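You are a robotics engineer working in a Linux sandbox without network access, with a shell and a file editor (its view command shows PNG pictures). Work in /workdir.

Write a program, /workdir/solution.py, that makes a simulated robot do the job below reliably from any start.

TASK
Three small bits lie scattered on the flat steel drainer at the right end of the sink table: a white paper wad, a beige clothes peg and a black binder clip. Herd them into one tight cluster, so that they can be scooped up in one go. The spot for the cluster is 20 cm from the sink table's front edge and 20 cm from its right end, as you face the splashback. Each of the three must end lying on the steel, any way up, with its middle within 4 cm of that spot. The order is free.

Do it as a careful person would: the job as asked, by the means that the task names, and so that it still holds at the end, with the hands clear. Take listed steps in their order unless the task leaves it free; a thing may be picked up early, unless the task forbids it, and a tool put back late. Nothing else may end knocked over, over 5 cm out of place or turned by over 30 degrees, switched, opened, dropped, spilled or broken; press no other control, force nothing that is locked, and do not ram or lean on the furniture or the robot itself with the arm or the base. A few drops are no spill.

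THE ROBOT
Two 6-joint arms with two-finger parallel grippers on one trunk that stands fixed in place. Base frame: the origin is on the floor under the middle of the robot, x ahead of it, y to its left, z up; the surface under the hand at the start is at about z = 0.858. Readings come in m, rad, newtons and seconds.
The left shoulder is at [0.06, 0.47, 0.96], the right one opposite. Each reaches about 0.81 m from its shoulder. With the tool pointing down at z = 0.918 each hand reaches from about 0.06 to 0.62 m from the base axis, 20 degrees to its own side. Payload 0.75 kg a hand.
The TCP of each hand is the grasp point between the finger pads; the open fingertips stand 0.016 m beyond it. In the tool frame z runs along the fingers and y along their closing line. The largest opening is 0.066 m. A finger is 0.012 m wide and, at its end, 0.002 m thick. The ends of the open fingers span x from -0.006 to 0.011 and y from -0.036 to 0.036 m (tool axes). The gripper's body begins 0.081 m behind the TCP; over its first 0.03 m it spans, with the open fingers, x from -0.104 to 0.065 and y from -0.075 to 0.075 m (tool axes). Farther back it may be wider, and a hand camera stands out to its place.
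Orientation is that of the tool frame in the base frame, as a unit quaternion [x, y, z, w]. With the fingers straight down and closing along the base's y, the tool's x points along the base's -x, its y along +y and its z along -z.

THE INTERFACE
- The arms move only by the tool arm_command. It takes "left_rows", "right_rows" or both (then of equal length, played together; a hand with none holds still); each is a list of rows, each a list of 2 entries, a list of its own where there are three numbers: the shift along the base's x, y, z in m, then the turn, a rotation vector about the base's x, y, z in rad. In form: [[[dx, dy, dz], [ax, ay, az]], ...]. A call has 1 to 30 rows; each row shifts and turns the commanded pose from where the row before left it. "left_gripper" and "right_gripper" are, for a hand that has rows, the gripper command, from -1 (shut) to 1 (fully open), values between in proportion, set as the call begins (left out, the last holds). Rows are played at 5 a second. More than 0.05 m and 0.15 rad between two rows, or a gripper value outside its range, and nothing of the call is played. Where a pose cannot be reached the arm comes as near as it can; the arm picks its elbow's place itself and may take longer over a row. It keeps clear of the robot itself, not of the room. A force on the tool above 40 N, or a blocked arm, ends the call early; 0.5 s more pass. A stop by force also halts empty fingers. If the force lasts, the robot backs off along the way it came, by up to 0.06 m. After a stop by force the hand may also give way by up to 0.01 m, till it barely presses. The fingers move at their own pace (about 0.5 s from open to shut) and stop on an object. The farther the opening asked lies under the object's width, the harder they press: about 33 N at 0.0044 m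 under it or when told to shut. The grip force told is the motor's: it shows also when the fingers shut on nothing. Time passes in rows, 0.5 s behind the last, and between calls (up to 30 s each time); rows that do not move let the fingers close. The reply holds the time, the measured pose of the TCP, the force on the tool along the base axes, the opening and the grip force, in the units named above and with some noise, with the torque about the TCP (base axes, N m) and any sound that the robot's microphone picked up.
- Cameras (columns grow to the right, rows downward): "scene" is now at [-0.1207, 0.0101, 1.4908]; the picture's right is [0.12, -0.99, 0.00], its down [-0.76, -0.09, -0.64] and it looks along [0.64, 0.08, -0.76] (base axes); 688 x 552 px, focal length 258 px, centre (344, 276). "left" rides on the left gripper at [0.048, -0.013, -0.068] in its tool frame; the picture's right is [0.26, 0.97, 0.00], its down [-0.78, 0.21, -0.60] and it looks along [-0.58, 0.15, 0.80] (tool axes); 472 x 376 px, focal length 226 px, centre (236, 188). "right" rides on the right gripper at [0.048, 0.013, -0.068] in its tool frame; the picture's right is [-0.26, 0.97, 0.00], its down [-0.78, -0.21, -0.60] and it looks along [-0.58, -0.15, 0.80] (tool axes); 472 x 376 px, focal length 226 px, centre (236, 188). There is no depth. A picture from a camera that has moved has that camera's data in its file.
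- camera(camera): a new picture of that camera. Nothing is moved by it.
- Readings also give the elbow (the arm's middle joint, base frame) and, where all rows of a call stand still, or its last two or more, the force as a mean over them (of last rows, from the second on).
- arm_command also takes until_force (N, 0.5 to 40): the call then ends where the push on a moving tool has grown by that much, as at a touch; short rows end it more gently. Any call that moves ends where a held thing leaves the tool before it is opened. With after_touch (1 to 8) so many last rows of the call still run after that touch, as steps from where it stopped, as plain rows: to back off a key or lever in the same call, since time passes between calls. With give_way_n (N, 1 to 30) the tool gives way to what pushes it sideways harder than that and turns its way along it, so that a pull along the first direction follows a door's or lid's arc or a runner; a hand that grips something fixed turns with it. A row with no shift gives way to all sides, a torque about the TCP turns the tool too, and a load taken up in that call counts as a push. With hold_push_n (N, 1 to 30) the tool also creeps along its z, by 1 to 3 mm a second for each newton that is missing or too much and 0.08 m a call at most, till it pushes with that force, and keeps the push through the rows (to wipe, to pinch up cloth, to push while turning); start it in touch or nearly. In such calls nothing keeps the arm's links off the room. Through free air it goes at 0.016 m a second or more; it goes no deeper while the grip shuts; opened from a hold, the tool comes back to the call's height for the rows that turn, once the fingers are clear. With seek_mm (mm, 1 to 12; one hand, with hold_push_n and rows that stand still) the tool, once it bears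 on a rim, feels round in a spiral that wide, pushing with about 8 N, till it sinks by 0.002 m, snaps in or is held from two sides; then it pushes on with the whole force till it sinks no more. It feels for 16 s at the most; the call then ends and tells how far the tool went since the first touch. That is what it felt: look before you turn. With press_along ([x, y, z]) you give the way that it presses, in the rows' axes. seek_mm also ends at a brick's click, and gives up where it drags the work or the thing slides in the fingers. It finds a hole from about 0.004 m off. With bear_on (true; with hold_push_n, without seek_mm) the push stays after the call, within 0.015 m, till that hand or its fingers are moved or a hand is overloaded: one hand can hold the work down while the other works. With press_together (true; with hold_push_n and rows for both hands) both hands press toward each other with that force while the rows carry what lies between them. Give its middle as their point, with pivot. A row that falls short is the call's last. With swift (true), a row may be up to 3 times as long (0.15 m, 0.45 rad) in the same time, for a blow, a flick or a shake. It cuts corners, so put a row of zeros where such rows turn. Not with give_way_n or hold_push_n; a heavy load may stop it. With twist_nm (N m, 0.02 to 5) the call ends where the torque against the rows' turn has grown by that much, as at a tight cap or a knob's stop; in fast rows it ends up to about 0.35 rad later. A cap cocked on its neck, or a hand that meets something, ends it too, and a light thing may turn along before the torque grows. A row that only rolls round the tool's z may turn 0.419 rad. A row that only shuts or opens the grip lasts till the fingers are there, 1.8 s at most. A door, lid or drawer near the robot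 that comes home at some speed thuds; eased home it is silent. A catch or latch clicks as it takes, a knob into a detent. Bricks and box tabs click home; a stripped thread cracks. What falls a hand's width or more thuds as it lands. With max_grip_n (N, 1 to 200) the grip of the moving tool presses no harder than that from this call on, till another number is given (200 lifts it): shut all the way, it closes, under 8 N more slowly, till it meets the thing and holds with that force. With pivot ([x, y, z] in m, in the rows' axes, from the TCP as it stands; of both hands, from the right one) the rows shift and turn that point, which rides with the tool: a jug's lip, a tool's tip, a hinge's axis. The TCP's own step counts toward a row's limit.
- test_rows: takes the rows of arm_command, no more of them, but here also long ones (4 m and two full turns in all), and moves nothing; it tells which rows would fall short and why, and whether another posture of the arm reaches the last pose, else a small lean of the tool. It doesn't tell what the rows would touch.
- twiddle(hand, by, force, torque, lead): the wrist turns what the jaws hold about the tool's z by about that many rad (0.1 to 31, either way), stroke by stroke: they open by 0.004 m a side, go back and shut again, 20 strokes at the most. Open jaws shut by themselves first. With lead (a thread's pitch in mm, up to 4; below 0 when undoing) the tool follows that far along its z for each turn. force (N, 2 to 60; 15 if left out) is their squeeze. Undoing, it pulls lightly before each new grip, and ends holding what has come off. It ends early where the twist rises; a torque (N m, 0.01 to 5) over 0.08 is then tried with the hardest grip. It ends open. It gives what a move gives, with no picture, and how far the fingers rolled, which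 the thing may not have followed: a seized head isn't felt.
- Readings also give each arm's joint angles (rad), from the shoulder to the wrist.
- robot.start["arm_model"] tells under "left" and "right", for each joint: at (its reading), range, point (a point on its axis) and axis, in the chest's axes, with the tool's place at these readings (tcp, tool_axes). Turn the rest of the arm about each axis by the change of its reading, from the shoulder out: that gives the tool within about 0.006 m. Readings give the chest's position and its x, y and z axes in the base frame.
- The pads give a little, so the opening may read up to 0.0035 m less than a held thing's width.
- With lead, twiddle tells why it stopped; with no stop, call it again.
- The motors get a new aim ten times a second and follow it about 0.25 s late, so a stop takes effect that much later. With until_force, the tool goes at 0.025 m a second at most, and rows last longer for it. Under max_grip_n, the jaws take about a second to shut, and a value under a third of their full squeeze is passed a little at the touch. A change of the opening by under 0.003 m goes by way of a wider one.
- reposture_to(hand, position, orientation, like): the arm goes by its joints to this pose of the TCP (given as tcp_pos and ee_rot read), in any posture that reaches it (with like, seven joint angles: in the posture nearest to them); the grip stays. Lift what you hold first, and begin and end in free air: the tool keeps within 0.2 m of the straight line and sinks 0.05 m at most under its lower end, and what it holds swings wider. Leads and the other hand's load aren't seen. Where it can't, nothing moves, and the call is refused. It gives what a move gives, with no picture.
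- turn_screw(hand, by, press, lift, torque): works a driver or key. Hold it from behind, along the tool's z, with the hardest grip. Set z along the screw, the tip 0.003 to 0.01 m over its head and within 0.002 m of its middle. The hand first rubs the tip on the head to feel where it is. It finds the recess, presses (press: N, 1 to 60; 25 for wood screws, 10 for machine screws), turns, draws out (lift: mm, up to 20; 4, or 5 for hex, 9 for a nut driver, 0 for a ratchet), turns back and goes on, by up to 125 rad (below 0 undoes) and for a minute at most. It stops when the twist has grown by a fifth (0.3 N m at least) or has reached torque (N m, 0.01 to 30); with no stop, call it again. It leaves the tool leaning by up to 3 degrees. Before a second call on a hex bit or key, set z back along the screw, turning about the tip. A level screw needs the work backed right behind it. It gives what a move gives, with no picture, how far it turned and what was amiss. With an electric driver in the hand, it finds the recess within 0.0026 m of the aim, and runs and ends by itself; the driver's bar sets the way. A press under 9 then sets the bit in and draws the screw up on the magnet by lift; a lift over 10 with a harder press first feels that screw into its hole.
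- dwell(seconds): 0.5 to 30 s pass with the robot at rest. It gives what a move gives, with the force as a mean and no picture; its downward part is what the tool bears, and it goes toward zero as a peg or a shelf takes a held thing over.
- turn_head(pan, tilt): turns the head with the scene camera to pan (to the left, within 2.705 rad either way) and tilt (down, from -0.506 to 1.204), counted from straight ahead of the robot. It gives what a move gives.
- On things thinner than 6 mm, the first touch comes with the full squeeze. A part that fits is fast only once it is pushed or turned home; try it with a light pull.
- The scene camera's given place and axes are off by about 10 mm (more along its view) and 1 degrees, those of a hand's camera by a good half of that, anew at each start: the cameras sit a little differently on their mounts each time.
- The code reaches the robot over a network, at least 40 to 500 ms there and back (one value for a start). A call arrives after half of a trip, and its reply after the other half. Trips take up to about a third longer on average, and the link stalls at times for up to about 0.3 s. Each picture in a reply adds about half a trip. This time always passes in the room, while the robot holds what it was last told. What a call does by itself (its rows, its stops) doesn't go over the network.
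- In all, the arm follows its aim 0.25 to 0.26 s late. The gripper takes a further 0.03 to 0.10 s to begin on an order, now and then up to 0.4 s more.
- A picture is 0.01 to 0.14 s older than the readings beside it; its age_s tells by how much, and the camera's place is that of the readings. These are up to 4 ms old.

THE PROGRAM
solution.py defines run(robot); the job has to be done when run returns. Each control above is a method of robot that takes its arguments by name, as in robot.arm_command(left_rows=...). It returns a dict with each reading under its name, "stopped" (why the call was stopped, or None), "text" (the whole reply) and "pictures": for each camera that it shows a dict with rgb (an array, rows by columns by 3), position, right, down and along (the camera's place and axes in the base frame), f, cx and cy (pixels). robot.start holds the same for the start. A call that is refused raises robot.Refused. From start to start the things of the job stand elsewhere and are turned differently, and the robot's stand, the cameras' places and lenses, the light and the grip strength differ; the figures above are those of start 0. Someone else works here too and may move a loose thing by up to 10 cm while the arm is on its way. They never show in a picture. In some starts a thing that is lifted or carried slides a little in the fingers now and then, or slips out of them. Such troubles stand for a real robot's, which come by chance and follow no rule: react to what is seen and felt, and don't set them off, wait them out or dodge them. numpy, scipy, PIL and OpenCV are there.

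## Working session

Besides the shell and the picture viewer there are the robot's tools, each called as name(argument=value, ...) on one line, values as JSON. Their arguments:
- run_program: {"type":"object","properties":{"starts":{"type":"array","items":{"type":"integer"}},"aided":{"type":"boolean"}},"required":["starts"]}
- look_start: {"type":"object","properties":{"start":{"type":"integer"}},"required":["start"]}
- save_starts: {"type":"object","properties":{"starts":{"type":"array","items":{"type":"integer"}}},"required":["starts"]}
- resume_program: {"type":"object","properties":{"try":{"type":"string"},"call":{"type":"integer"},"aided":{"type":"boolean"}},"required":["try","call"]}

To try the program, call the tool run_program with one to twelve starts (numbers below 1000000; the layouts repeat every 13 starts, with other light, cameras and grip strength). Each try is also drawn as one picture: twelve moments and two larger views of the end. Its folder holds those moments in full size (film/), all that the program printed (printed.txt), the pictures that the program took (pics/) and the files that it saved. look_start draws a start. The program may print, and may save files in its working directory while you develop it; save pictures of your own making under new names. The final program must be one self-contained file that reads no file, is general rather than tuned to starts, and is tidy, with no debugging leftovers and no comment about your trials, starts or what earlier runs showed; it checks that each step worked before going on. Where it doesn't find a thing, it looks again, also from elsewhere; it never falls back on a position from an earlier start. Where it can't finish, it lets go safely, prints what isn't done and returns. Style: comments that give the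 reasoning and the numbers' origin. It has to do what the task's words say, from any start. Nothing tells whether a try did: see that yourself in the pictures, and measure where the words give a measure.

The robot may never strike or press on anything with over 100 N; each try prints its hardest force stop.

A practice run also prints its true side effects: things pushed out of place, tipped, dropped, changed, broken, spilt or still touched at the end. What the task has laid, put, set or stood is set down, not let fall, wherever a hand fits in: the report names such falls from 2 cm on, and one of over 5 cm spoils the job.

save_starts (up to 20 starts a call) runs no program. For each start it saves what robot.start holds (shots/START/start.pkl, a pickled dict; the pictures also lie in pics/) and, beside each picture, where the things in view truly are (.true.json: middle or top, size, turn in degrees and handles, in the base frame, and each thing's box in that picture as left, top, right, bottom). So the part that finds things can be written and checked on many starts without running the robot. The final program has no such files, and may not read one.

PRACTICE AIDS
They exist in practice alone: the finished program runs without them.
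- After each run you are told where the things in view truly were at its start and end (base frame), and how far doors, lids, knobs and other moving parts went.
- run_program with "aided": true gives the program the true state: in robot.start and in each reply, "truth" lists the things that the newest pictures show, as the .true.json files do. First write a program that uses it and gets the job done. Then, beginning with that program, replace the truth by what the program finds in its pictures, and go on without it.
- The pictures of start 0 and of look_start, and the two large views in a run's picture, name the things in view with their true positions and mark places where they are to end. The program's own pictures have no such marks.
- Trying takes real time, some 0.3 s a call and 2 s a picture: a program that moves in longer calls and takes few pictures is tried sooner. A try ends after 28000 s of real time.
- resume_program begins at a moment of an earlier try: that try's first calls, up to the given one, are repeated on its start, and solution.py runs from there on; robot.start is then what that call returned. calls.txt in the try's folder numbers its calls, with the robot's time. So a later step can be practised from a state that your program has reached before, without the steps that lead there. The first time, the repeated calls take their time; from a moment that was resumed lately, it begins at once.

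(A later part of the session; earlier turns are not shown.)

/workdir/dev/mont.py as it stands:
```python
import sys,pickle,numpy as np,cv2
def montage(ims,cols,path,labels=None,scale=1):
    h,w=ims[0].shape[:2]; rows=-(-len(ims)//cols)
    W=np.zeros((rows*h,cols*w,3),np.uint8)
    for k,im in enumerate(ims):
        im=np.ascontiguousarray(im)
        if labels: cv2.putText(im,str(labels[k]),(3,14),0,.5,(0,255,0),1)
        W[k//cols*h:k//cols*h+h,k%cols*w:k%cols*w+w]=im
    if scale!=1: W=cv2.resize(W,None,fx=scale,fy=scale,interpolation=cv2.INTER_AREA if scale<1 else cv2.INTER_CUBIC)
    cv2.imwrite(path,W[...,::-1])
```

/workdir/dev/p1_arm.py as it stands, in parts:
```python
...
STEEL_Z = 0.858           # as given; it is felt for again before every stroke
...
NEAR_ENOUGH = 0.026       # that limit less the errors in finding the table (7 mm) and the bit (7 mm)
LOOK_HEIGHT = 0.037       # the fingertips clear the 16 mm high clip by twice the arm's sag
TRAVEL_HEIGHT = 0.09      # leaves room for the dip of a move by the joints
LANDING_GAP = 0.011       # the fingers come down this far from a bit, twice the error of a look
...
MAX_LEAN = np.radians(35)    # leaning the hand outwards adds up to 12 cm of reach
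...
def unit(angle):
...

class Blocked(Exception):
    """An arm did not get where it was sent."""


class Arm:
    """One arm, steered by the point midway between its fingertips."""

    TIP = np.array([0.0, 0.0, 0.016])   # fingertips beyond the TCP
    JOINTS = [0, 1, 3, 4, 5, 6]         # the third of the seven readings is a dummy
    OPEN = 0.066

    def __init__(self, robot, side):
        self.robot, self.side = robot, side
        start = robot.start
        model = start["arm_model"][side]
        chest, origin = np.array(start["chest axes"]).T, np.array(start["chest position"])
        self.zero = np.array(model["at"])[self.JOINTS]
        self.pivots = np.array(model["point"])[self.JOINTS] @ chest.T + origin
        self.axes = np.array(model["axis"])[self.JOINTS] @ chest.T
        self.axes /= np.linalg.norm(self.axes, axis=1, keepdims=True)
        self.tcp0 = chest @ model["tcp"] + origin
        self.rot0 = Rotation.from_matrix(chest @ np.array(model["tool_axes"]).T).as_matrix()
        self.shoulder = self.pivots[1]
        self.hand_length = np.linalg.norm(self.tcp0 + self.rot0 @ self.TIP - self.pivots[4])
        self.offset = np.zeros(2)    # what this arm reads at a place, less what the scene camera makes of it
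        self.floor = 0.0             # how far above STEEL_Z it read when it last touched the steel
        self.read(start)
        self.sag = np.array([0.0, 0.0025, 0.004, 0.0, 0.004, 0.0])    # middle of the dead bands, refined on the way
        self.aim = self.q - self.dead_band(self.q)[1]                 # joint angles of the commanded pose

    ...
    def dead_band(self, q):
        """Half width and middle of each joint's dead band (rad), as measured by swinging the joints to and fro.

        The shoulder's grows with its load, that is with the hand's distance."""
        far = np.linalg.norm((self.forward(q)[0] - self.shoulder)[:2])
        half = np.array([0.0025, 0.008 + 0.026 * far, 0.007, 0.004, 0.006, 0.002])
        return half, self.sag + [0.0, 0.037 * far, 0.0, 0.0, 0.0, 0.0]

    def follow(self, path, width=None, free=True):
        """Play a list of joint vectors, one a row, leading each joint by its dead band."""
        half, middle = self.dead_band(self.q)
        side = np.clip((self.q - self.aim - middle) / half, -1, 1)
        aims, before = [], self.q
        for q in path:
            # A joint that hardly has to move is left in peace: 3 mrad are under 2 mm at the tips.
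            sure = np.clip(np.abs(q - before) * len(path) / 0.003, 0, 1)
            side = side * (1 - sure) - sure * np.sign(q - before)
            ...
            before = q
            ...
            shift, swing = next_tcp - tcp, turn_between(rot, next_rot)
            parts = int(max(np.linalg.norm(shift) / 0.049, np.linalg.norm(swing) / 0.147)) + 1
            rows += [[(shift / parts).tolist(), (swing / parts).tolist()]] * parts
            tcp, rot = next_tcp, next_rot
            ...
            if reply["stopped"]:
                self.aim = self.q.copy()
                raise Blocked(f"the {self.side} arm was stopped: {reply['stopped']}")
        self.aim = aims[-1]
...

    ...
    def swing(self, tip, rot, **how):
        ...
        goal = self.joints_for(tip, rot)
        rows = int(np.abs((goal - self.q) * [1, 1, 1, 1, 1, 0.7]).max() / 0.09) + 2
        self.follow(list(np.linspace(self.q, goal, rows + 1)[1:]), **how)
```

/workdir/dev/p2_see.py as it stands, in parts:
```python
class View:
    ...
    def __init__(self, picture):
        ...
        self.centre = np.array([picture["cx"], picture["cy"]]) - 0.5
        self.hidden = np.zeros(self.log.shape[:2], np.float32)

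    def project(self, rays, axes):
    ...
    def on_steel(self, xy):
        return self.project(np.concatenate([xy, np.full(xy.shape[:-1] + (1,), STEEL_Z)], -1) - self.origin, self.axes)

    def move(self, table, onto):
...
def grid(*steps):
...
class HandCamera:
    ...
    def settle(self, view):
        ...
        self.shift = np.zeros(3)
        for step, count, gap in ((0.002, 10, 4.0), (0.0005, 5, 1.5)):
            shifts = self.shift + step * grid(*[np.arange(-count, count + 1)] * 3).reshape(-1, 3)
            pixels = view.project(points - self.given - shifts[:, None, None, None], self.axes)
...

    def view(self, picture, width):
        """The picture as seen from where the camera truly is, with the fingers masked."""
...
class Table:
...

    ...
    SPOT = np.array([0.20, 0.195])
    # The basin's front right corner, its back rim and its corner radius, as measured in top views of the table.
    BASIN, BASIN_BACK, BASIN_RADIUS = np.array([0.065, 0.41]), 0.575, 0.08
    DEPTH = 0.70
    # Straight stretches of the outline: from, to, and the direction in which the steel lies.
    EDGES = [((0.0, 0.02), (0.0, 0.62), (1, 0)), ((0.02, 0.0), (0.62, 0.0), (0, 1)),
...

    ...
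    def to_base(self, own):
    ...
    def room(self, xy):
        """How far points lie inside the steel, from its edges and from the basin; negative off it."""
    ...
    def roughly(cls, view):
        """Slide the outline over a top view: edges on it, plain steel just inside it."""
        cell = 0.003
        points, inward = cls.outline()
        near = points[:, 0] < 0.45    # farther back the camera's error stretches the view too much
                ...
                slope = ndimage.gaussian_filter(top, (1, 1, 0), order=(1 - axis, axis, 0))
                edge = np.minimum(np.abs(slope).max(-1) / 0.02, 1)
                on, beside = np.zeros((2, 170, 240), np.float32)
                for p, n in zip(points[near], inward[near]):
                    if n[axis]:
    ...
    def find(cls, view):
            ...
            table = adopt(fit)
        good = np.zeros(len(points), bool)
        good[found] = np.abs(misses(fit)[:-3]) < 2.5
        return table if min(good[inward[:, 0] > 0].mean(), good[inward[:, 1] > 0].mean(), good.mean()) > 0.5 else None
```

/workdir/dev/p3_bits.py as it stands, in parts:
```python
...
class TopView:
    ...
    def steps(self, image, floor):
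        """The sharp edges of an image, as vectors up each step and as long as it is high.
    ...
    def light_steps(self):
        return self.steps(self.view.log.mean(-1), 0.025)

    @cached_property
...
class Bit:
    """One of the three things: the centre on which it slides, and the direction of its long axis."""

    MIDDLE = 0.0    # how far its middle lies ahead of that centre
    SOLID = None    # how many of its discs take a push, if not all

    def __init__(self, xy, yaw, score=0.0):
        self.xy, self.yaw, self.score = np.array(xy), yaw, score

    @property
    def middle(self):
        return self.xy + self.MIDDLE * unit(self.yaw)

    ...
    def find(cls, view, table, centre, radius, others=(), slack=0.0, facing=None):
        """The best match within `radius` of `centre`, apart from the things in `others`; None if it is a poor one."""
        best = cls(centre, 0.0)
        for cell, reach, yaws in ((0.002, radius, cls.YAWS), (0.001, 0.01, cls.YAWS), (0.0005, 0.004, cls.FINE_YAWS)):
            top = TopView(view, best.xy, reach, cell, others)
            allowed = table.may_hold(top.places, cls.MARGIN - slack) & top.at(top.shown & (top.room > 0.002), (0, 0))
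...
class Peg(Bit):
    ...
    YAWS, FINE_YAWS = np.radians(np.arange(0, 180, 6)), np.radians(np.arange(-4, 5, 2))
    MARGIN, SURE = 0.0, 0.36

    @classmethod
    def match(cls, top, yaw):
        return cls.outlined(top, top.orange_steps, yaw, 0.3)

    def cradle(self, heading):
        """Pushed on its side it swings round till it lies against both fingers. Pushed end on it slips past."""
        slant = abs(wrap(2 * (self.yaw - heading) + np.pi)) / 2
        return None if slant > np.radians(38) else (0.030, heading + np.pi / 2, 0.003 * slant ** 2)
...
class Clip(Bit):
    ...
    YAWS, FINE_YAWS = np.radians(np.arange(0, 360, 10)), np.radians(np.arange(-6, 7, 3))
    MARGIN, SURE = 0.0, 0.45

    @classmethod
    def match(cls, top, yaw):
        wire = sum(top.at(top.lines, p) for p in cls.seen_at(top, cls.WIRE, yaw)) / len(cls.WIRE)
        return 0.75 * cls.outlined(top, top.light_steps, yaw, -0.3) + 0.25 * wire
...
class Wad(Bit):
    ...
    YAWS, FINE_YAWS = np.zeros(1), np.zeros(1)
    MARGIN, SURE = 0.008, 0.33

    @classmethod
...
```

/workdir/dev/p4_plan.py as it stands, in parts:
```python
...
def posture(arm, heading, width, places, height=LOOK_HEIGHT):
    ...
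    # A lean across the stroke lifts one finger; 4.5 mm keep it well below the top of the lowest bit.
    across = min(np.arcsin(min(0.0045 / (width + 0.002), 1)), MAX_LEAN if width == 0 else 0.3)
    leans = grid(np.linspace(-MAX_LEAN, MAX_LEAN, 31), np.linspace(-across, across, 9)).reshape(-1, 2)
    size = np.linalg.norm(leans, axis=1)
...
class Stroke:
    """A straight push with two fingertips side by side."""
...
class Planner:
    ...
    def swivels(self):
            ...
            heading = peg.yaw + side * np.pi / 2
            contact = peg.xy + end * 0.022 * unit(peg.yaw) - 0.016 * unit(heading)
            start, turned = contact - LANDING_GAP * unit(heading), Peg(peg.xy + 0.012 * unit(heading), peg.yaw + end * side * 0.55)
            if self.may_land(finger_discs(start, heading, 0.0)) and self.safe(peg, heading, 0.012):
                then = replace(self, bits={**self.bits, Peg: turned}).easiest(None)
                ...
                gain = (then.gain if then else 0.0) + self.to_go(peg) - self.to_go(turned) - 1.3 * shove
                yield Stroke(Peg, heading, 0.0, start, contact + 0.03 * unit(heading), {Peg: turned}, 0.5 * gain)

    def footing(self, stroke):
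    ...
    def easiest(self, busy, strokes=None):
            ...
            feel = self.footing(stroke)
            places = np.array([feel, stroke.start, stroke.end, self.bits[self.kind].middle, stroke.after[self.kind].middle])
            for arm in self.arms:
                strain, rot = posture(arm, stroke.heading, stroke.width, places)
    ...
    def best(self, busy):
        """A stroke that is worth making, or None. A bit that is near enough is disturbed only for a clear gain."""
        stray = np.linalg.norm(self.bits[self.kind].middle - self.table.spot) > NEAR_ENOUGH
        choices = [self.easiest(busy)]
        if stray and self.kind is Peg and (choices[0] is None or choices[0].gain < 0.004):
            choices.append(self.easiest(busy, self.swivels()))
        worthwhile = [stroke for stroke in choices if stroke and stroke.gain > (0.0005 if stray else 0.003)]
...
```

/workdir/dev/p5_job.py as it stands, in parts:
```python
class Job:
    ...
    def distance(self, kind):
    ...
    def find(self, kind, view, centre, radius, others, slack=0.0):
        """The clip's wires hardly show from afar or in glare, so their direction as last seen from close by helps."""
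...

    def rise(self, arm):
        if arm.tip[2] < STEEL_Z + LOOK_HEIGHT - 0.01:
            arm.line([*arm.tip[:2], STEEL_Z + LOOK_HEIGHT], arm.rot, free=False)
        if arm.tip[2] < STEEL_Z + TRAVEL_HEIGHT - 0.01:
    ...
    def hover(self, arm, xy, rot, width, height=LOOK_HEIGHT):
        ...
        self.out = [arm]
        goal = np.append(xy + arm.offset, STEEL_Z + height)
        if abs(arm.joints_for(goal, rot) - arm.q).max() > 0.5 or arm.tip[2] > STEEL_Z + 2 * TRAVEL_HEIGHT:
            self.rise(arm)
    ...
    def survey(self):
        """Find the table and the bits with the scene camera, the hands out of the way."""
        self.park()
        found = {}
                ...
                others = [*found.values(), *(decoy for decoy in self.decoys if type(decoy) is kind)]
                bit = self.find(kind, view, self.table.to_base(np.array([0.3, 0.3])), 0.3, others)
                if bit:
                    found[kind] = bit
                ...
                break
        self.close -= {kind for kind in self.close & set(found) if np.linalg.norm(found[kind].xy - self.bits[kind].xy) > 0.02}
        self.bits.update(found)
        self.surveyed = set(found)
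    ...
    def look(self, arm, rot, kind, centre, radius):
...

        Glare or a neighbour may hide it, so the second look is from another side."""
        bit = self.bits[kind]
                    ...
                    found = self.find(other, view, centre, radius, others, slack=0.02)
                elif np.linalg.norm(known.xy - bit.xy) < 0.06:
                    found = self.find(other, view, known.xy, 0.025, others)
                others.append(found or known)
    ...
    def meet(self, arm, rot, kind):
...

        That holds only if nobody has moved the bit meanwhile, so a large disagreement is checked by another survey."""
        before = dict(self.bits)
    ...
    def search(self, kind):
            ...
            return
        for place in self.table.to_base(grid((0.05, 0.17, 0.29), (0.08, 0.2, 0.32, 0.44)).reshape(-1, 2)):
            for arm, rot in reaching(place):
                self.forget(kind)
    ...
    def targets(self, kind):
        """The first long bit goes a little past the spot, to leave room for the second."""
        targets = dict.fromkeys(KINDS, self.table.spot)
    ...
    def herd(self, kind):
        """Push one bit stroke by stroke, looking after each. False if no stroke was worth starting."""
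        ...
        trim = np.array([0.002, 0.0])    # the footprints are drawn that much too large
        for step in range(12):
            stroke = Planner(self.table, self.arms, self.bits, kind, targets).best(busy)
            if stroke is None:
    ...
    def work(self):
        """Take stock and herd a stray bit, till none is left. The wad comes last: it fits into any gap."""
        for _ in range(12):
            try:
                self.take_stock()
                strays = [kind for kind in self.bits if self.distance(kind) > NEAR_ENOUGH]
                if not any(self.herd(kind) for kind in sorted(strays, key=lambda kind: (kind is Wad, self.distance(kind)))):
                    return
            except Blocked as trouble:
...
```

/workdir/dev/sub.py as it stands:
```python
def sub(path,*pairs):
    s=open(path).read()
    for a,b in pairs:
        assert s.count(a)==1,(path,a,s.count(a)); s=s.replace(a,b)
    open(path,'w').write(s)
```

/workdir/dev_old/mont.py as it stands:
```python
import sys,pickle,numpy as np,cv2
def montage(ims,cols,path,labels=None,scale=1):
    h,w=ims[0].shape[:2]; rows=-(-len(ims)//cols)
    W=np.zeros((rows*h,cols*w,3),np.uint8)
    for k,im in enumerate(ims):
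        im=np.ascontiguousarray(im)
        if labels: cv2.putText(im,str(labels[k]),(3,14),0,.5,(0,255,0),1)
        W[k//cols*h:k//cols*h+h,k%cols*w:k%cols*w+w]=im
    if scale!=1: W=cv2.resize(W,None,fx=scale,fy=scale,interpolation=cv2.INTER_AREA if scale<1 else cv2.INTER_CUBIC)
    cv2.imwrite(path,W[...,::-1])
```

```bash
cd /workdir; python - <<'E'
import sys; sys.path.insert(0,'dev')
from sub import sub
sub('dev/p1_arm.py',
('''    """One arm, steered by the point midway between its fingertips."""
''','''    """One arm, steered by the point midway between its fingertips.

    Friction lets each joint trail its command, by up to a centimetre at the tips, and a stroke must keep its height to
    2 mm. So moves are planned in joint angles, and each joint's command is led by the amount that it will trail."""
'''),
('''    OPEN = 0.066
''','''    OPEN = 0.066                        # the largest opening
'''),
('''        self.sag = np.array([0.0, 0.0025, 0.004, 0.0, 0.004, 0.0])    # middle of the dead bands, refined on the way
''','''        self.sag = np.array([0.0, 0.0025, 0.004, 0.0, 0.004, 0.0])    # the dead bands' middles, refined on the way
'''),
('''        """Half width and middle of each joint's dead band (rad), as measured by swinging the joints to and fro.

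        The shoulder's grows with its load, that is with the hand's distance."""''','''        """Half width and middle of each joint's dead band, the gap between command and reading when it reverses.

        These are measured properties of the arm. The shoulder's grow with its load, so with the hand's distance."""'''),
('''        """Play a list of joint vectors, one a row, leading each joint by its dead band."""''','''        """Play a list of joint vectors, one a row. After a move that ends `free` of contact, its miss is learnt."""'''),
('''            parts = int(max(np.linalg.norm(shift) / 0.049, np.linalg.norm(swing) / 0.147)) + 1
''','''            parts = int(max(np.linalg.norm(shift) / 0.049, np.linalg.norm(swing) / 0.147)) + 1    # a row's limits
'''),
('''                self.aim = self.q.copy()
''','''                self.aim = self.q.copy()    # a stop resets the command to the measured pose
'''),
('''        rows = int(np.abs((goal - self.q) * [1, 1, 1, 1, 1, 0.7]).max() / 0.09) + 2
''','''        rows = int(np.abs((goal - self.q) * [1, 1, 1, 1, 1, 0.7]).max() / 0.09) + 2    # under 0.5 rad a second
'''),
)
sub('dev/p2_see.py',
('''        self.hidden = np.zeros(self.log.shape[:2], np.float32)
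''','''        self.hidden = np.zeros(self.log.shape[:2], np.float32)    # 1 where the robot's fingers cover the picture
'''),
('''        return self.project(np.concatenate([xy, np.full(xy.shape[:-1] + (1,), STEEL_Z)], -1) - self.origin, self.axes)
''','''        """The pixels at which points of the steel's plane show."""
        return self.project(np.concatenate([xy, np.full(xy.shape[:-1] + (1,), STEEL_Z)], -1) - self.origin, self.axes)
'''),
('''        for step, count, gap in ((0.002, 10, 4.0), (0.0005, 5, 1.5)):
''','''        for step, count, gap in ((0.002, 10, 4.0), (0.0005, 5, 1.5)):    # coarse over 2 cm each way, then fine
'''),
('''    # The basin's front right corner, its back rim and its corner radius, as measured in top views of the table.
    BASIN, BASIN_BACK, BASIN_RADIUS = np.array([0.065, 0.41]), 0.575, 0.08
    DEPTH = 0.70
''','''    # The basin's front right corner, its back rim and its corner radius, and the table's depth, as they measure in
    # a top view of the table.
    BASIN, BASIN_BACK, BASIN_RADIUS, DEPTH = np.array([0.065, 0.41]), 0.575, 0.08, 0.70
'''),
('''        cell = 0.003
''','''        cell = 0.003    # about one pixel of the scene camera
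'''),
('''                edge = np.minimum(np.abs(slope).max(-1) / 0.02, 1)
                on, beside = np.zeros((2, 170, 240), np.float32)
''','''                edge = np.minimum(np.abs(slope).max(-1) / 0.02, 1)    # capped, so that a faint edge counts in full
                on, beside = np.zeros((2, 170, 240), np.float32)      # cells enough for the outline
'''),
('''        good = np.zeros(len(points), bool)
''','''        good = np.zeros(len(points), bool)    # most of the front edge, of the right end and of the whole must fit
'''),
)
sub('dev/p3_bits.py',
('''        return self.steps(self.view.log.mean(-1), 0.025)
''','''        return self.steps(self.view.log.mean(-1), 0.025)    # the floors lie just above the cameras' grain
'''),
('''    """One of the three things: the centre on which it slides, and the direction of its long axis."""

    MIDDLE = 0.0    # how far its middle lies ahead of that centre
    SOLID = None    # how many of its discs take a push, if not all
''','''    """One of the three things: the centre on which it slides, and the direction of its long axis.

    Each kind has, from the thing's measured size: BODY, points that span its shape in its own axes, and DISCS, its
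    footprint (x, y, radius). Its `match` scores about 0.7 on the thing itself; SURE lies between the score of a
    poorly lit one and that of glints and shadows. `cradle` gives, for a push in some direction, the opening of the
    fingers, the direction that the thing will take up between them, and a price for the risk that it will not."""

    MIDDLE = 0.0    # how far its middle lies ahead of that centre
    SOLID = None    # how many of its discs take a push, if not all
    MARGIN = 0.0    # how far inside the steel's edges it is looked for
'''),
('''        """The best match within `radius` of `centre`, apart from the things in `others`; None if it is a poor one."""
''','''        """The best match within `radius` of `centre`, apart from the things in `others`; None if it is a poor one.

        It may seem to lie `slack` beyond the steel's edges. A close call between two directions goes to `facing`."""
'''),
('''    MARGIN, SURE = 0.0, 0.36

    @classmethod
    def match(cls, top, yaw):
''','''    SURE = 0.36

    @classmethod
    def match(cls, top, yaw):
        """Its wood is some 30 % redder than the steel, in light and in shade."""
'''),
('''        """Pushed on its side it swings round till it lies against both fingers. Pushed end on it slips past."""
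''','''        """Pushed on its side it swings round till it lies against both fingers. Too near end on it slips past.

        An opening of 30 mm keeps both fingers on its 72 mm even with a centimetre's error."""
'''),
('''    MARGIN, SURE = 0.0, 0.45

    @classmethod
    def match(cls, top, yaw):
''','''    SURE = 0.45

    @classmethod
    def match(cls, top, yaw):
        """A dark body with a sharp outline, unlike a shadow, and thin wires at one end."""
'''),
('''    MARGIN, SURE = 0.008, 0.33
''','''    MARGIN = 0.008    # the steel's rounded edges glint
    SURE = 0.33
'''),
)
sub('dev/p4_plan.py',
('''    across = min(np.arcsin(min(0.0045 / (width + 0.002), 1)), MAX_LEAN if width == 0 else 0.3)
''','''    across = min(np.arcsin(0.0045 / (width + 0.002)), 0.3) if width else MAX_LEAN
'''),
('''            start, turned = contact - LANDING_GAP * unit(heading), Peg(peg.xy + 0.012 * unit(heading), peg.yaw + end * side * 0.55)
''','''            start = contact - LANDING_GAP * unit(heading)
            turned = Peg(peg.xy + 0.012 * unit(heading), peg.yaw + end * side * 0.55)
'''),
('''            contact = peg.xy + end * 0.022 * unit(peg.yaw) - 0.016 * unit(heading)
''','''            contact = peg.xy + end * 0.022 * unit(peg.yaw) - 0.016 * unit(heading)    # half the peg and a finger
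'''),
('''                yield Stroke(Peg, heading, 0.0, start, contact + 0.03 * unit(heading), {Peg: turned}, 0.5 * gain)
''','''                # It takes two strokes to reap that gain.
                yield Stroke(Peg, heading, 0.0, start, contact + 0.03 * unit(heading), {Peg: turned}, gain / 2)
'''),
('''            places = np.array([feel, stroke.start, stroke.end, self.bits[self.kind].middle, stroke.after[self.kind].middle])
''','''            looks = [bits[self.kind].middle for bits in (self.bits, stroke.after)]
            places = np.array([feel, stroke.start, stroke.end, *looks])
'''),
('''        """A stroke that is worth making, or None. A bit that is near enough is disturbed only for a clear gain."""
''','''        """A stroke that is worth making, or None.

        A bit that is near enough is disturbed only for a gain above a stroke's own error of 3 mm. A stray peg on which
        no stroke gains much, as when it lies lengthwise at the end of the arm's reach, is turned first."""
'''),
)
sub('dev/p5_job.py',
('''    def rise(self, arm):
''','''    def rise(self, arm):
        """Straight up out of the bits, then on to travelling height."""
'''),
('''                bit = self.find(kind, view, self.table.to_base(np.array([0.3, 0.3])), 0.3, others)
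''','''                bit = self.find(kind, view, self.table.to_base(np.array([0.3, 0.3])), 0.3, others)    # all the drainer
'''),
('''        """Find the table and the bits with the scene camera, the hands out of the way."""
''','''        """Find the table and the bits with the scene camera, the hands out of the way, from several head poses."""
'''),
('''        self.close -= {kind for kind in self.close & set(found) if np.linalg.norm(found[kind].xy - self.bits[kind].xy) > 0.02}
''','''        for kind in self.close & set(found):
            if np.linalg.norm(found[kind].xy - self.bits[kind].xy) > 0.02:    # more than the two cameras' errors
                self.close.remove(kind)
'''),
('''        Glare or a neighbour may hide it, so the second look is from another side."""''','''        Glare or a neighbour may hide it, so the second look is from 75 degrees farther round, towards the middle of
        the wrist's range."""'''),
('''                elif np.linalg.norm(known.xy - bit.xy) < 0.06:
''','''                elif np.linalg.norm(known.xy - bit.xy) < 0.06:    # in view, and it may have been shoved a little
'''),
('''        That holds only if nobody has moved the bit meanwhile, so a large disagreement is checked by another survey."""''','''        That holds only if nobody has moved the bit meanwhile. The cameras are off by about a centimetre, so a larger
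        disagreement is checked by another survey, which repeats to a few millimetres. False if plans must change."""'''),
('''        for place in self.table.to_base(grid((0.05, 0.17, 0.29), (0.08, 0.2, 0.32, 0.44)).reshape(-1, 2)):
''','''        # From travelling height the hand's camera takes in well over 12 cm of the steel.
        for place in self.table.to_base(grid((0.05, 0.17, 0.29, 0.41), (0.08, 0.2, 0.32, 0.44)).reshape(-1, 2)):
'''),
('''        """The first long bit goes a little past the spot, to leave room for the second."""''','''        """The first long bit goes past the spot by half of what the second will lie from it, to leave that room."""'''),
('''                if not any(self.herd(kind) for kind in sorted(strays, key=lambda kind: (kind is Wad, self.distance(kind)))):
''','''                strays.sort(key=lambda kind: (kind is Wad, self.distance(kind)))
                if not any(self.herd(kind) for kind in strays):
'''),
('''        for _ in range(12):
            try:''','''        for _ in range(15):    # three rounds would do if nothing went amiss
            try:'''),
('''        for step in range(12):
''','''        for step in range(12):    # enough to cross the drainer twice
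'''),
)
E
cat dev/p[0-9]_*.py > solution.py; awk 'length>120{print FNR": "length}' solution.py; python -c "import solution"; sed -n '/^class Peg/,/^KINDS/p' solution.py; sed -n '/    def search/,$p' solution.py
```

```text
class Peg(Bit):
    name = "clothes peg"
    BODY = box((-0.036, 0.036), (-0.006, 0.006), (0.0, 0.010))
    DISCS = np.array([[x, 0, 0.0065] for x in np.linspace(-0.03, 0.03, 9)])
    YAWS, FINE_YAWS = np.radians(np.arange(0, 180, 6)), np.radians(np.arange(-4, 5, 2))
    SURE = 0.36

    @classmethod
    def match(cls, top, yaw):
        """Its wood is some 30 % redder than the steel, in light and in shade."""
        return cls.outlined(top, top.orange_steps, yaw, 0.3)

    def cradle(self, heading):
        """Pushed on its side it swings round till it lies against both fingers. Too near end on it slips past.

        An opening of 30 mm keeps both fingers on its 72 mm even with a centimetre's error."""
        slant = abs(wrap(2 * (self.yaw - heading) + np.pi)) / 2
        return None if slant > np.radians(38) else (0.030, heading + np.pi / 2, 0.003 * slant ** 2)

    def detour(self, target):
        """A target that lies off its end takes a curve, since each stroke turns the peg only so far."""
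        along, across = np.abs((target - self.xy) @ np.array([unit(self.yaw), left_of(unit(self.yaw))]).T)
        return min(0.6 * max(0.0, along - 0.6 * across - 0.01), 0.02)


class Clip(Bit):
    name = "binder clip"
    # x runs from the centre of the black body to the wire handles, which lie flat at half its height.
    MIDDLE = 0.016
    BODY = np.vstack([box((-0.0105,), (-0.016, 0.016), (0.001, 0.016)), box((0.006,), (-0.016, 0.016), (0.015,)),
                      box((0.010,), (-0.016, 0.016), (0.005,))])
    WIRE = np.vstack([box(np.linspace(0.018, 0.039, 6), (-0.006, 0.006), (0.007,)), [0.042, 0, 0.007]])
    DISCS = np.array([[x, y, 0.0065] for x in (-0.004, 0.004) for y in (-0.0095, 0, 0.0095)]
                     + [[x, 0, 0.0065] for x in (0.016, 0.026, 0.036)])
    SOLID = 6       # the fingers slide along the wires till they meet the body
    YAWS, FINE_YAWS = np.radians(np.arange(0, 360, 10)), np.radians(np.arange(-6, 7, 3))
    SURE = 0.45

    @classmethod
    def match(cls, top, yaw):
        """A dark body with a sharp outline, unlike a shadow, and thin wires at one end."""
        wire = sum(top.at(top.lines, p) for p in cls.seen_at(top, cls.WIRE, yaw)) / len(cls.WIRE)
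        return 0.75 * cls.outlined(top, top.light_steps, yaw, -0.3) + 0.25 * wire

    def cradle(self, heading):
        """Wires that point at the fingers are let in between them; slightly askew, one finger may catch their end."""
        askew = abs(wrap(self.yaw - heading + np.pi))
        if askew < np.radians(6):
            return 0.024, self.yaw, 0.001
        return 0.014, self.yaw, 0.004 if askew < np.radians(25) else 0.0


class Wad(Bit):
    name = "paper wad"
    BODY = np.array([[*0.0055 * unit(k * np.pi / 6), z] for k in range(12) for z in (0.004, 0.007)])
    DISCS = np.array([[0, 0, 0.0075]])
    YAWS, FINE_YAWS = np.zeros(1), np.zeros(1)
    MARGIN = 0.008    # the steel's rounded edges glint
    SURE = 0.33

    @classmethod
    def match(cls, top, yaw):
        """A spot that is whiter than the steel on nearly every side; edges and glare are not."""
        middle = cls.seen_at(top, np.array([[0, 0, 0.006]]), yaw)[0]
        around = unit(np.arange(12) * np.pi / 6)
        inner = sum(top.at(top.white, middle + r * d) for d in around for r in (0.002, 0.004)) / 24
        ring = np.sort([top.at(top.white, middle + 0.012 * d) for d in around], axis=0)
        return inner - ring[-3:].mean(0) + 0.3 * cls.outlined(top, top.light_steps, yaw, 0.1)

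    def cradle(self, heading):
        """The widest gap that the 11 mm ball cannot slip through."""
        return 0.008, 0.0, 0.0


KINDS = (Peg, Clip, Wad)
    def search(self, kind):
        """Look with the hands for a bit that the scene camera does not show: where it last lay, then all over."""
        def reaching(xy):
            arm = min(self.arms, key=lambda arm: np.linalg.norm(arm.shoulder[:2] - xy))
            strain, rot = posture(arm, bearing(arm.shoulder[:2] - xy), Arm.OPEN, xy[None], TRAVEL_HEIGHT)
            return [(arm, rot)] if strain < 1 else []

        def confirmed():
            return any(self.meet(arm, rot, kind) for arm, rot in reaching(self.bits[kind].xy))

        if kind in self.bits and confirmed():
            return
        # From travelling height the hand's camera takes in well over 12 cm of the steel.
        for place in self.table.to_base(grid((0.05, 0.17, 0.29, 0.41), (0.08, 0.2, 0.32, 0.44)).reshape(-1, 2)):
            for arm, rot in reaching(place):
                self.forget(kind)
                self.hover(arm, place, rot, Arm.OPEN, TRAVEL_HEIGHT)
                bit = self.find(kind, self.hand_view(arm), place, 0.12, self.bits.values())
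                if bit:
                    self.bits[kind] = bit
                    if confirmed():
                        return
        self.forget(kind)

    def touch(self, arm, xy, rot, width):
        """Feel for the steel, and return the height that the fingertips read on it; it varies with the posture.

        The arm can be as stiff as 5 N a millimetre, so it goes down in small steps till it stays behind or the force
        grows. In free air it stays up to 3 mm behind, and friction changes the force by up to 10 N."""
        corners = grid((-0.003, 0.008), (-width / 2 - 0.002, width / 2 + 0.002))
        drop = -(corners @ rot[2, :2]).min()    # a leaning finger lands on its corner
        xy = xy + arm.offset
        arm.line([*xy, STEEL_Z + drop + 0.017], rot, pace=0.008)
        unloaded = arm.lift
        for depth, lag in ((0.0, 0.005), (0.003, 0.004), (0.006, 0.003), (0.010, 0.003), (0.014, 0.003)):
            arm.line([*xy, STEEL_Z + drop - depth], rot, pace=0.004, free=False)
            height = arm.tip[2] - drop - STEEL_Z
            if height > 0.0105:    # more than the readings' error, and about a bit's height
                raise Blocked("the fingers landed on something")
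            if height + depth > lag or arm.lift > unloaded + 12:
                arm.floor = height
                return arm.tip[2]
        raise Blocked("the fingers found no steel to land on")

    def push(self, stroke, trim):
        """Come down behind the bit, take aim from there and skim over the steel. `trim`: farther, and to the left."""
        arm, rot, kind, ahead = stroke.arm, stroke.rot, stroke.kind, unit(stroke.heading)
        self.hover(arm, stroke.feel, rot, stroke.width)
        on_steel = stroke.feel is stroke.start
        # Where the stroke starts beyond an edge, the fingertips keep higher so as not to catch on it.
        level = self.touch(arm, stroke.feel, rot, stroke.width) + (0.0015 if on_steel else 0.0035)

        def slide(xy, **how):
            arm.line([*(xy + arm.offset), level], rot, pace=0.005, **how)

        if not on_steel:
            arm.line([*arm.tip[:2], STEEL_Z + LOOK_HEIGHT], rot, free=False)
            self.hover(arm, stroke.start, rot, stroke.width)
            slide(stroke.start)
        slide(stroke.start)
        bit = self.bits[kind]
        others = [other for other in self.bits.values() if other is not bit]
        seen = self.find(kind, self.hand_view(arm), bit.xy, 0.008, others, slack=0.02)
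        aim = seen.xy - bit.xy if seen and np.linalg.norm(seen.xy - bit.xy) < 0.01 else np.zeros(2)
        aim = aim + trim[1] * left_of(ahead)
        first, end = stroke.start + aim + 0.3 * LANDING_GAP * ahead, stroke.end + aim + trim[0] * ahead
        # In legs of 3 cm at most: each corrects the height and the line by the readings of the one before.
        for xy in np.linspace(first, end, int(np.linalg.norm(end - first) / 0.03) + 2):
            slide(xy)
        slide(end - 0.007 * ahead, free=False)    # back off first, so that the rising fingers do not tip the bit
        arm.line([*arm.tip[:2], STEEL_Z + LOOK_HEIGHT], rot, free=False)

    def targets(self, kind):
        """The first long bit goes past the spot by half of what the second will lie from it, to leave that room."""
        targets = dict.fromkeys(KINDS, self.table.spot)
        other = {Peg: Clip, Clip: Peg}.get(kind)
        if other in self.bits and self.distance(other) > 0.06:
            targets[kind] = self.table.spot - 0.014 * unit(bearing(self.bits[other].xy - self.table.spot))
        return targets

    def follow_up(self, stroke, before):
        """See where a stroke has left things. False if its bit is not to be seen."""
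        kind = stroke.kind
        self.bits.update(stroke.after)
        # The bit may have slipped off anywhere along the stroke; if so, it gets a second look from right above.
        centre, radius = (before + self.bits[kind].xy) / 2, np.linalg.norm(self.bits[kind].xy - before) / 2 + 0.025
        for _ in range(2):
            expected = self.bits[kind]
            seen = self.look(stroke.arm, stroke.rot, kind, centre, radius)
            if not seen:
                return False
            self.bits.update(seen)
            centre, radius = seen[kind].xy, 0.025
            if np.linalg.norm(centre - expected.xy) < 0.02:
                break
        return True

    def herd(self, kind):
        """Push one bit stroke by stroke, looking after each. False if no stroke was worth starting."""
        targets, busy = self.targets(kind), None
        trim = np.array([0.002, 0.0])    # the footprints are drawn that much too large
        for step in range(12):    # enough to cross the drainer twice
            stroke = Planner(self.table, self.arms, self.bits, kind, targets).best(busy)
            if stroke is None:
                return step > 0
            if stroke.arm is not busy:
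                if busy:
                    self.survey()
                if not self.meet(stroke.arm, stroke.rot, kind):
                    break
                busy = stroke.arm
                continue
            before = self.bits[kind].xy
            self.push(stroke, trim)
            if not self.follow_up(stroke, before):
                break
            ahead = unit(stroke.heading)
            moved, missed = self.bits[kind].xy - before, self.bits[kind].xy - stroke.after[kind].xy
            if np.linalg.norm(moved) < 0.003:    # the fingers fell short of it
                trim[0] = min(trim[0] + 0.005, 0.018)
            else:
                trim[0] = 0.002
                if missed @ ahead < -0.025:      # it slipped off the fingers, so they go more to that side
                    trim[1] = np.clip(trim[1] + 0.002 * np.sign(missed @ left_of(ahead)), -0.004, 0.004)
        return True

    def take_stock(self):
        """Survey, and let a hand look at any bit that does not show, or that seems done without a close look."""
        self.survey()
        for kind in KINDS if self.table else ():
            if kind not in self.surveyed or (kind not in self.close and self.distance(kind) <= NEAR_ENOUGH):
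                self.search(kind)

    def work(self):
        """Take stock and herd a stray bit, till none is left. The wad comes last: it fits into any gap."""
        for _ in range(15):    # three rounds would do if nothing went amiss
            try:
                self.take_stock()
                strays = [kind for kind in self.bits if self.distance(kind) > NEAR_ENOUGH]
                strays.sort(key=lambda kind: (kind is Wad, self.distance(kind)))
                if not any(self.herd(kind) for kind in strays):
                    return
            except Blocked as trouble:
                print("Starting afresh:", trouble)
        self.take_stock()

    def report(self):
        for kind in KINDS:
            if kind not in self.bits:
                print(f"Not done: the {kind.name if self.table else 'table'} cannot be found.")
            else:
                verdict = "Done" if self.distance(kind) <= ALLOWED else "Not done"
                print(f"{verdict}: the {kind.name} lies {self.distance(kind) * 100:.1f} cm from the spot.")


def run(robot):
    job = Job(robot)
    for step in (job.work, job.park):    # the hands are taken clear whatever became of the work
        try:
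            step()
        except (Blocked, robot.Refused) as trouble:
            print("Stopped early:", trouble)
    job.report()
```

```bash
cd /workdir; python - <<'E'
import sys; sys.path.insert(0,'dev')
from sub import sub
sub('dev/p5_job.py',
('''        """The first long bit goes past the spot by half of what the second will lie from it, to leave that room."""''',
 '''        """Side by side, the middles of peg and clip are 28 mm apart; the first goes half of that past the spot."""'''),
('''        corners = grid((-0.003, 0.008), (-width / 2 - 0.002, width / 2 + 0.002))
        drop = -(corners @ rot[2, :2]).min()    # a leaning finger lands on its corner
        xy = xy + arm.offset
''','''        xy, drop = xy + arm.offset, corner_drop(rot, width)
'''),
('''        goal = np.append(xy + arm.offset, STEEL_Z + height)
''','''        goal = np.append(xy + arm.offset, STEEL_Z + height + max(0.0, corner_drop(rot, width) - 0.008))
'''),
)
sub('dev/p1_arm.py',
('''class Blocked(Exception):''','''def corner_drop(rot, width):
    """How far the lowest corner of the leaning fingertips lies under the point midway between them."""
    return -min(rot[2, 0] * x + rot[2, 1] * y for x in (-0.003, 0.008) for y in (-width / 2 - 0.002, width / 2 + 0.002))


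class Blocked(Exception):'''),
("# the fingertips clear the 16 mm high clip by twice the arm's sag","# over the 16 mm high clip, with 13 mm for the arm's error and 8 mm for a leaning finger"))
sub('dev/p3_bits.py',
('''        """The widest gap that the 11 mm ball cannot slip through."""''','''        """A gap that is as wide as it can be without the 11 mm ball slipping through."""'''),
('''        """Wires that point at the fingers are let in between them; slightly askew, one finger may catch their end."""''',
'''        """Wires that point at the fingers are let in between them; slightly askew, one finger may catch their end.

        Otherwise the opening is 14 mm, so that both fingers meet the body even on its 21 mm side."""'''))
E
cat dev/p[0-9]_*.py > solution.py; awk 'length>120{print FNR": "length}' solution.py; python -c "
import solution,pickle,numpy as np
class R: start=pickle.load(open('shots/0/start.pkl','rb'))
a=solution.Arm(R,'left'); P=a.pivots; print(np.linalg.norm(P[2]-P[1])+np.linalg.norm(P[4]-P[2]))"; grep -n -i -E "open\(|pickle|truth|start [0-9]|trial|debug" solution.py
```

```text
0.6057749016277072
```

run_program(starts=[1300,2601,3902,5203,6504,7805,9106,10407,11708,13009,14310,15611], aided=false)

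```text
start 1300: the program ran to its end; ended at 321 s after 162 calls; force stops 0; side effects: none; picture: runs/011_start1300/film.png
truly, at the start (base frame, m): drainer top [0.54, -0.02, 0.858], turned -90.0 degrees; clothes peg middle [0.426, 0.067, 0.863], turned 160.0 degrees; binder clip middle [0.231, 0.218, 0.866], turned 31.0 degrees
truly, at the end (base frame, m): paper wad middle [0.384, -0.021, 0.862], turned -65.0 degrees; drainer top [0.54, -0.02, 0.858], turned -90.0 degrees; clothes peg middle [0.404, -0.049, 0.863], turned 147.0 degrees; binder clip middle [0.404, -0.008, 0.866], turned 22.0 degrees; roller brush middle [0.435, 0.429, 0.712], turned to 0.0 degrees (shut 0.0, open 360.0)
truly, parts that move: roller brush turns from 0 (shut) to 360 (open) degrees: 0 at the start, 0 to 0 on the way, 0 at the end
Done: the clothes peg lies 2.3 cm from the spot.
Done: the binder clip lies 2.1 cm from the spot.
Done: the paper wad lies 2.1 cm from the spot.

start 2601: the program ran to its end; ended at 306 s after 147 calls; force stops 0; side effects: none; picture: runs/011_start2601/film.png
truly, at the start (base frame, m): drainer top [0.54, -0.02, 0.858], turned -90.0 degrees; clothes peg middle [0.539, 0.104, 0.863], turned 156.0 degrees; binder clip middle [0.318, 0.081, 0.866], turned 46.0 degrees; roller brush middle [0.435, 0.429, 0.712], turned to 0.0 degrees (shut 0.0, open 360.0)
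truly, at the end (base frame, m): paper wad middle [0.382, -0.037, 0.862], turned -32.0 degrees; drainer top [0.54, -0.02, 0.858], turned -90.0 degrees; clothes peg middle [0.408, -0.006, 0.863], turned 134.0 degrees; binder clip middle [0.393, -0.029, 0.866], turned 55.0 degrees; roller brush middle [0.435, 0.429, 0.712], turned to 0.0 degrees (shut 0.0, open 360.0)
truly, parts that move: roller brush turns from 0 (shut) to 360 (open) degrees: 0 at the start, 0 to 0 on the way, 0 at the end
Done: the clothes peg lies 2.4 cm from the spot.
Done: the binder clip lies 1.1 cm from the spot.
Done: the paper wad lies 2.2 cm from the spot.

start 3902: the program ran to its end; ended at 671 s after 310 calls; force stops 0; side effects: none; picture: runs/011_start3902/film.png
truly, at the start (base frame, m): paper wad middle [0.307, -0.042, 0.862], turned -108.0 degrees; drainer top [0.59, -0.02, 0.858], turned -90.0 degrees; clothes peg middle [0.516, 0.095, 0.863], turned 137.0 degrees; binder clip middle [0.271, 0.13, 0.866], turned 27.0 degrees
truly, at the end (base frame, m): paper wad middle [0.443, -0.031, 0.862], turned -78.0 degrees; drainer top [0.59, -0.02, 0.858], turned -90.0 degrees; clothes peg middle [0.478, -0.026, 0.864], turned 123.0 degrees; binder clip middle [0.458, -0.03, 0.866], turned 17.0 degrees; roller brush middle [0.485, 0.429, 0.712], turned to 0.0 degrees (shut 0.0, open 360.0)
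truly, parts that move: roller brush turns from 0 (shut) to 360 (open) degrees: 0 at the start, 0 to 0 on the way, 0 at the end
Done: the clothes peg lies 2.5 cm from the spot.
Done: the binder clip lies 0.4 cm from the spot.
Done: the paper wad lies 1.4 cm from the spot.

start 5203: the program ran to its end; ended at 531 s after 261 calls; force stops 0; side effects: none; picture: runs/011_start5203/film.png
truly, at the start (base frame, m): paper wad middle [0.257, -0.042, 0.862], turned -108.0 degrees; drainer top [0.54, -0.02, 0.858], turned -90.0 degrees; clothes peg middle [0.448, 0.125, 0.863], turned 96.0 degrees; binder clip middle [0.271, 0.134, 0.866], turned 100.0 degrees
truly, at the end (base frame, m): paper wad middle [0.384, -0.037, 0.862], turned -89.0 degrees; drainer top [0.54, -0.02, 0.858], turned -90.0 degrees; clothes peg middle [0.404, -0.045, 0.863], turned -122.0 degrees; binder clip middle [0.382, -0.012, 0.866], turned 94.0 degrees; roller brush middle [0.435, 0.429, 0.712], turned to 0.0 degrees (shut 0.0, open 360.0)
truly, parts that move: roller brush turns from 0 (shut) to 360 (open) degrees: 0 at the start, 0 to 0 on the way, 0 at the end
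Done: the clothes peg lies 1.9 cm from the spot.
Done: the binder clip lies 1.5 cm from the spot.
Done: the paper wad lies 2.0 cm from the spot.

start 6504: the program ran to its end; ended at 431 s after 187 calls; force stops 0; side effects: none; picture: runs/011_start6504/film.png
truly, at the start (base frame, m): drainer top [0.54, -0.02, 0.858], turned -90.0 degrees; clothes peg middle [0.423, 0.138, 0.863], turned -81.0 degrees; binder clip middle [0.327, 0.11, 0.866], turned 105.0 degrees; roller brush middle [0.435, 0.429, 0.712], turned to 0.0 degrees (shut 0.0, open 360.0)
truly, at the end (base frame, m): paper wad middle [0.383, -0.015, 0.862], turned -98.0 degrees; drainer top [0.54, -0.02, 0.858], turned -90.0 degrees; clothes peg middle [0.386, -0.039, 0.863], turned 67.0 degrees; binder clip middle [0.409, -0.04, 0.866], turned 153.0 degrees; roller brush middle [0.435, 0.429, 0.712], turned to 0.0 degrees (shut 0.0, open 360.0)
truly, parts that move: roller brush turns from 0 (shut) to 360 (open) degrees: 0 at the start, 0 to 0 on the way, 0 at the end
Done: the clothes peg lies 1.8 cm from the spot.
Done: the binder clip lies 1.6 cm from the spot.
Done: the paper wad lies 2.4 cm from the spot.

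start 7805: the program ran to its end; ended at 279 s after 152 calls; force stops 0; side effects: none; picture: runs/011_start7805/film.png
truly, at the start (base frame, m): drainer top [0.54, -0.02, 0.858], turned -90.0 degrees; clothes peg middle [0.493, 0.088, 0.863], turned 152.0 degrees; binder clip middle [0.243, 0.089, 0.866], turned 125.0 degrees
truly, at the end (base frame, m): paper wad middle [0.378, -0.027, 0.862], turned -65.0 degrees; drainer top [0.54, -0.02, 0.858], turned -90.0 degrees; clothes peg middle [0.412, -0.037, 0.863], turned -171.0 degrees; binder clip middle [0.407, -0.014, 0.866], turned 111.0 degrees; roller brush middle [0.435, 0.429, 0.712], turned to 0.0 degrees (shut 0.0, open 360.0)
truly, parts that move: roller brush turns from 0 (shut) to 360 (open) degrees: 0 at the start, 0 to 0 on the way, 0 at the end
Done: the clothes peg lies 1.3 cm from the spot.
Done: the binder clip lies 1.2 cm from the spot.
Done: the paper wad lies 2.5 cm from the spot.

start 9106: the program ran to its end; ended at 243 s after 133 calls; force stops 0; side effects: none; picture: runs/011_start9106/film.png
truly, at the start (base frame, m): paper wad middle [0.257, -0.042, 0.862], turned -108.0 degrees; drainer top [0.54, -0.02, 0.858], turned -90.0 degrees; clothes peg middle [0.468, 0.157, 0.863], turned 110.0 degrees; binder clip middle [0.317, 0.049, 0.866], turned 120.0 degrees; roller brush middle [0.435, 0.429, 0.712], turned to 0.0 degrees (shut 0.0, open 360.0)
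truly, at the end (base frame, m): paper wad middle [0.387, -0.026, 0.862], turned -80.0 degrees; drainer top [0.54, -0.02, 0.858], turned -90.0 degrees; clothes peg middle [0.392, -0.005, 0.863], turned -176.0 degrees; binder clip middle [0.394, -0.039, 0.866], turned 106.0 degrees; roller brush middle [0.435, 0.429, 0.712], turned to 0.0 degrees (shut 0.0, open 360.0)
truly, parts that move: roller brush turns from 0 (shut) to 360 (open) degrees: 0 at the start, 0 to 0 on the way, 0 at the end
Done: the clothes peg lies 2.2 cm from the spot.
Done: the binder clip lies 1.8 cm from the spot.
Done: the paper wad lies 1.7 cm from the spot.

start 10407: the program ran to its end; ended at 862 s after 375 calls; force stops 0; side effects: none; picture: runs/011_start10407/film.png
truly, at the start (base frame, m): drainer top [0.54, -0.07, 0.858], turned -90.0 degrees; clothes peg middle [0.299, 0.113, 0.863], turned 134.0 degrees; binder clip middle [0.227, 0.134, 0.866], turned -36.0 degrees; roller brush middle [0.435, 0.379, 0.712], turned to 0.0 degrees (shut 0.0, open 360.0)
truly, at the end (base frame, m): drainer top [0.54, -0.07, 0.858], turned -90.0 degrees; clothes peg middle [0.411, -0.099, 0.863], turned 156.0 degrees; binder clip middle [0.417, -0.059, 0.866], turned -6.0 degrees; roller brush middle [0.435, 0.379, 0.712], turned to 0.0 degrees (shut 0.0, open 360.0)
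truly, parts that move: roller brush turns from 0 (shut) to 360 (open) degrees: 0 at the start, 0 to 0 on the way, 0 at the end
Done: the clothes peg lies 2.4 cm from the spot.
Done: the binder clip lies 2.3 cm from the spot.
Done: the paper wad lies 1.2 cm from the spot.

start 11708: the program ran to its end; ended at 327 s after 157 calls; force stops 0; side effects: none; picture: runs/011_start11708/film.png
truly, at the start (base frame, m): drainer top [0.54, -0.02, 0.858], turned -90.0 degrees; clothes peg middle [0.311, 0.017, 0.863], turned -162.0 degrees; binder clip middle [0.228, 0.154, 0.866], turned 94.0 degrees
truly, at the end (base frame, m): paper wad middle [0.393, -0.034, 0.862], turned -85.0 degrees; drainer top [0.54, -0.02, 0.858], turned -90.0 degrees; clothes peg middle [0.411, -0.05, 0.863], turned -108.0 degrees; binder clip middle [0.383, -0.012, 0.866], turned 104.0 degrees; roller brush middle [0.435, 0.429, 0.712], turned to 0.0 degrees (shut 0.0, open 360.0)
truly, parts that move: roller brush turns from 0 (shut) to 360 (open) degrees: 0 at the start, 0 to 0 on the way, 0 at the end
Done: the clothes peg lies 2.5 cm from the spot.
Done: the binder clip lies 2.6 cm from the spot.
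Done: the paper wad lies 1.1 cm from the spot.

start 13009: the program ran to its end; ended at 306 s after 158 calls; force stops 0; side effects: none; picture: runs/011_start13009/film.png
truly, at the start (base frame, m): paper wad middle [0.307, 0.008, 0.862], turned -108.0 degrees; drainer top [0.59, 0.03, 0.858], turned -90.0 degrees; clothes peg middle [0.523, 0.105, 0.863], turned 52.0 degrees; binder clip middle [0.39, 0.1, 0.866], turned -104.0 degrees
truly, at the end (base frame, m): paper wad middle [0.435, 0.027, 0.862], turned -56.0 degrees; drainer top [0.59, 0.03, 0.858], turned -90.0 degrees; clothes peg middle [0.478, 0.019, 0.863], turned -32.0 degrees; binder clip middle [0.461, 0.003, 0.866], turned -124.0 degrees
truly, parts that move: roller brush turns from 0 (shut) to 360 (open) degrees: 0 at the start, 0 to 0 on the way, 0 at the end
Done: the clothes peg lies 2.8 cm from the spot.
Done: the binder clip lies 2.2 cm from the spot.
Done: the paper wad lies 2.0 cm from the spot.

start 14310: the program ran to its end; ended at 289 s after 159 calls; force stops 0; side effects: none; picture: runs/011_start14310/film.png
truly, at the start (base frame, m): drainer top [0.54, -0.02, 0.858], turned -90.0 degrees; clothes peg middle [0.456, 0.159, 0.863], turned 136.0 degrees; binder clip middle [0.332, 0.15, 0.866], turned 24.0 degrees
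truly, at the end (base frame, m): drainer top [0.54, -0.02, 0.858], turned -90.0 degrees; clothes peg middle [0.406, -0.011, 0.863], turned 160.0 degrees; binder clip middle [0.399, -0.042, 0.866], turned 24.0 degrees; roller brush middle [0.435, 0.429, 0.712], turned to 0.0 degrees (shut 0.0, open 360.0)
truly, parts that move: roller brush turns from 0 (shut) to 360 (open) degrees: 0 at the start, 0 to 0 on the way, 0 at the end
Done: the clothes peg lies 1.6 cm from the spot.
Done: the binder clip lies 1.5 cm from the spot.
Done: the paper wad lies 2.1 cm from the spot.

start 15611: the program ran to its end; ended at 227 s after 118 calls; force stops 0; side effects: none; picture: runs/011_start15611/film.png
truly, at the start (base frame, m): drainer top [0.54, -0.07, 0.858], turned -90.0 degrees; clothes peg middle [0.445, 0.077, 0.863], turned 153.0 degrees; binder clip middle [0.299, 0.0, 0.866], turned -61.0 degrees; roller brush middle [0.435, 0.379, 0.712], turned to 0.0 degrees (shut 0.0, open 360.0)
truly, at the end (base frame, m): paper wad middle [0.387, -0.079, 0.862], turned -90.0 degrees; drainer top [0.54, -0.07, 0.858], turned -90.0 degrees; clothes peg middle [0.398, -0.054, 0.863], turned -178.0 degrees; binder clip middle [0.398, -0.094, 0.866], turned -34.0 degrees; roller brush middle [0.435, 0.379, 0.712], turned to 0.0 degrees (shut 0.0, open 360.0)
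truly, parts that move: roller brush turns from 0 (shut) to 360 (open) degrees: 0 at the start, 0 to 0 on the way, 0 at the end
Done: the clothes peg lies 2.2 cm from the spot.
Done: the binder clip lies 1.7 cm from the spot.
Done: the paper wad lies 1.4 cm from the spot.
```

```bash
cd /workdir; ls runs/011_start10407/pics | tail -8; cat > dev/ends.py <<'E'
import sys,glob,json,os,numpy as np,cv2
sys.path.insert(0,'dev'); sys.path.insert(0,'.')
from mont import *
from PIL import Image
ims=[];lab=[]
for d in sorted(sum([glob.glob('runs/'+a) for a in sys.argv[1:]],[]),key=lambda d:int(d.split('start')[1])):
    P=sorted(p for p in glob.glob(d+'/pics/*.png') if 'scene' not in p)
    im=np.array(Image.open(P[-1]).convert('RGB')); ims.append(im[:270,56:416]); lab.append(d.split('start')[1]+' '+os.path.basename(P[-1])[:-4])
montage(ims,4,'pics/v.png',lab)
E
python dev/ends.py '011_*'
```

```text
405_right.json
405_right.png
415_right.json
415_right.png
421_right.json
421_right.png
426_scene.json
426_scene.png
```

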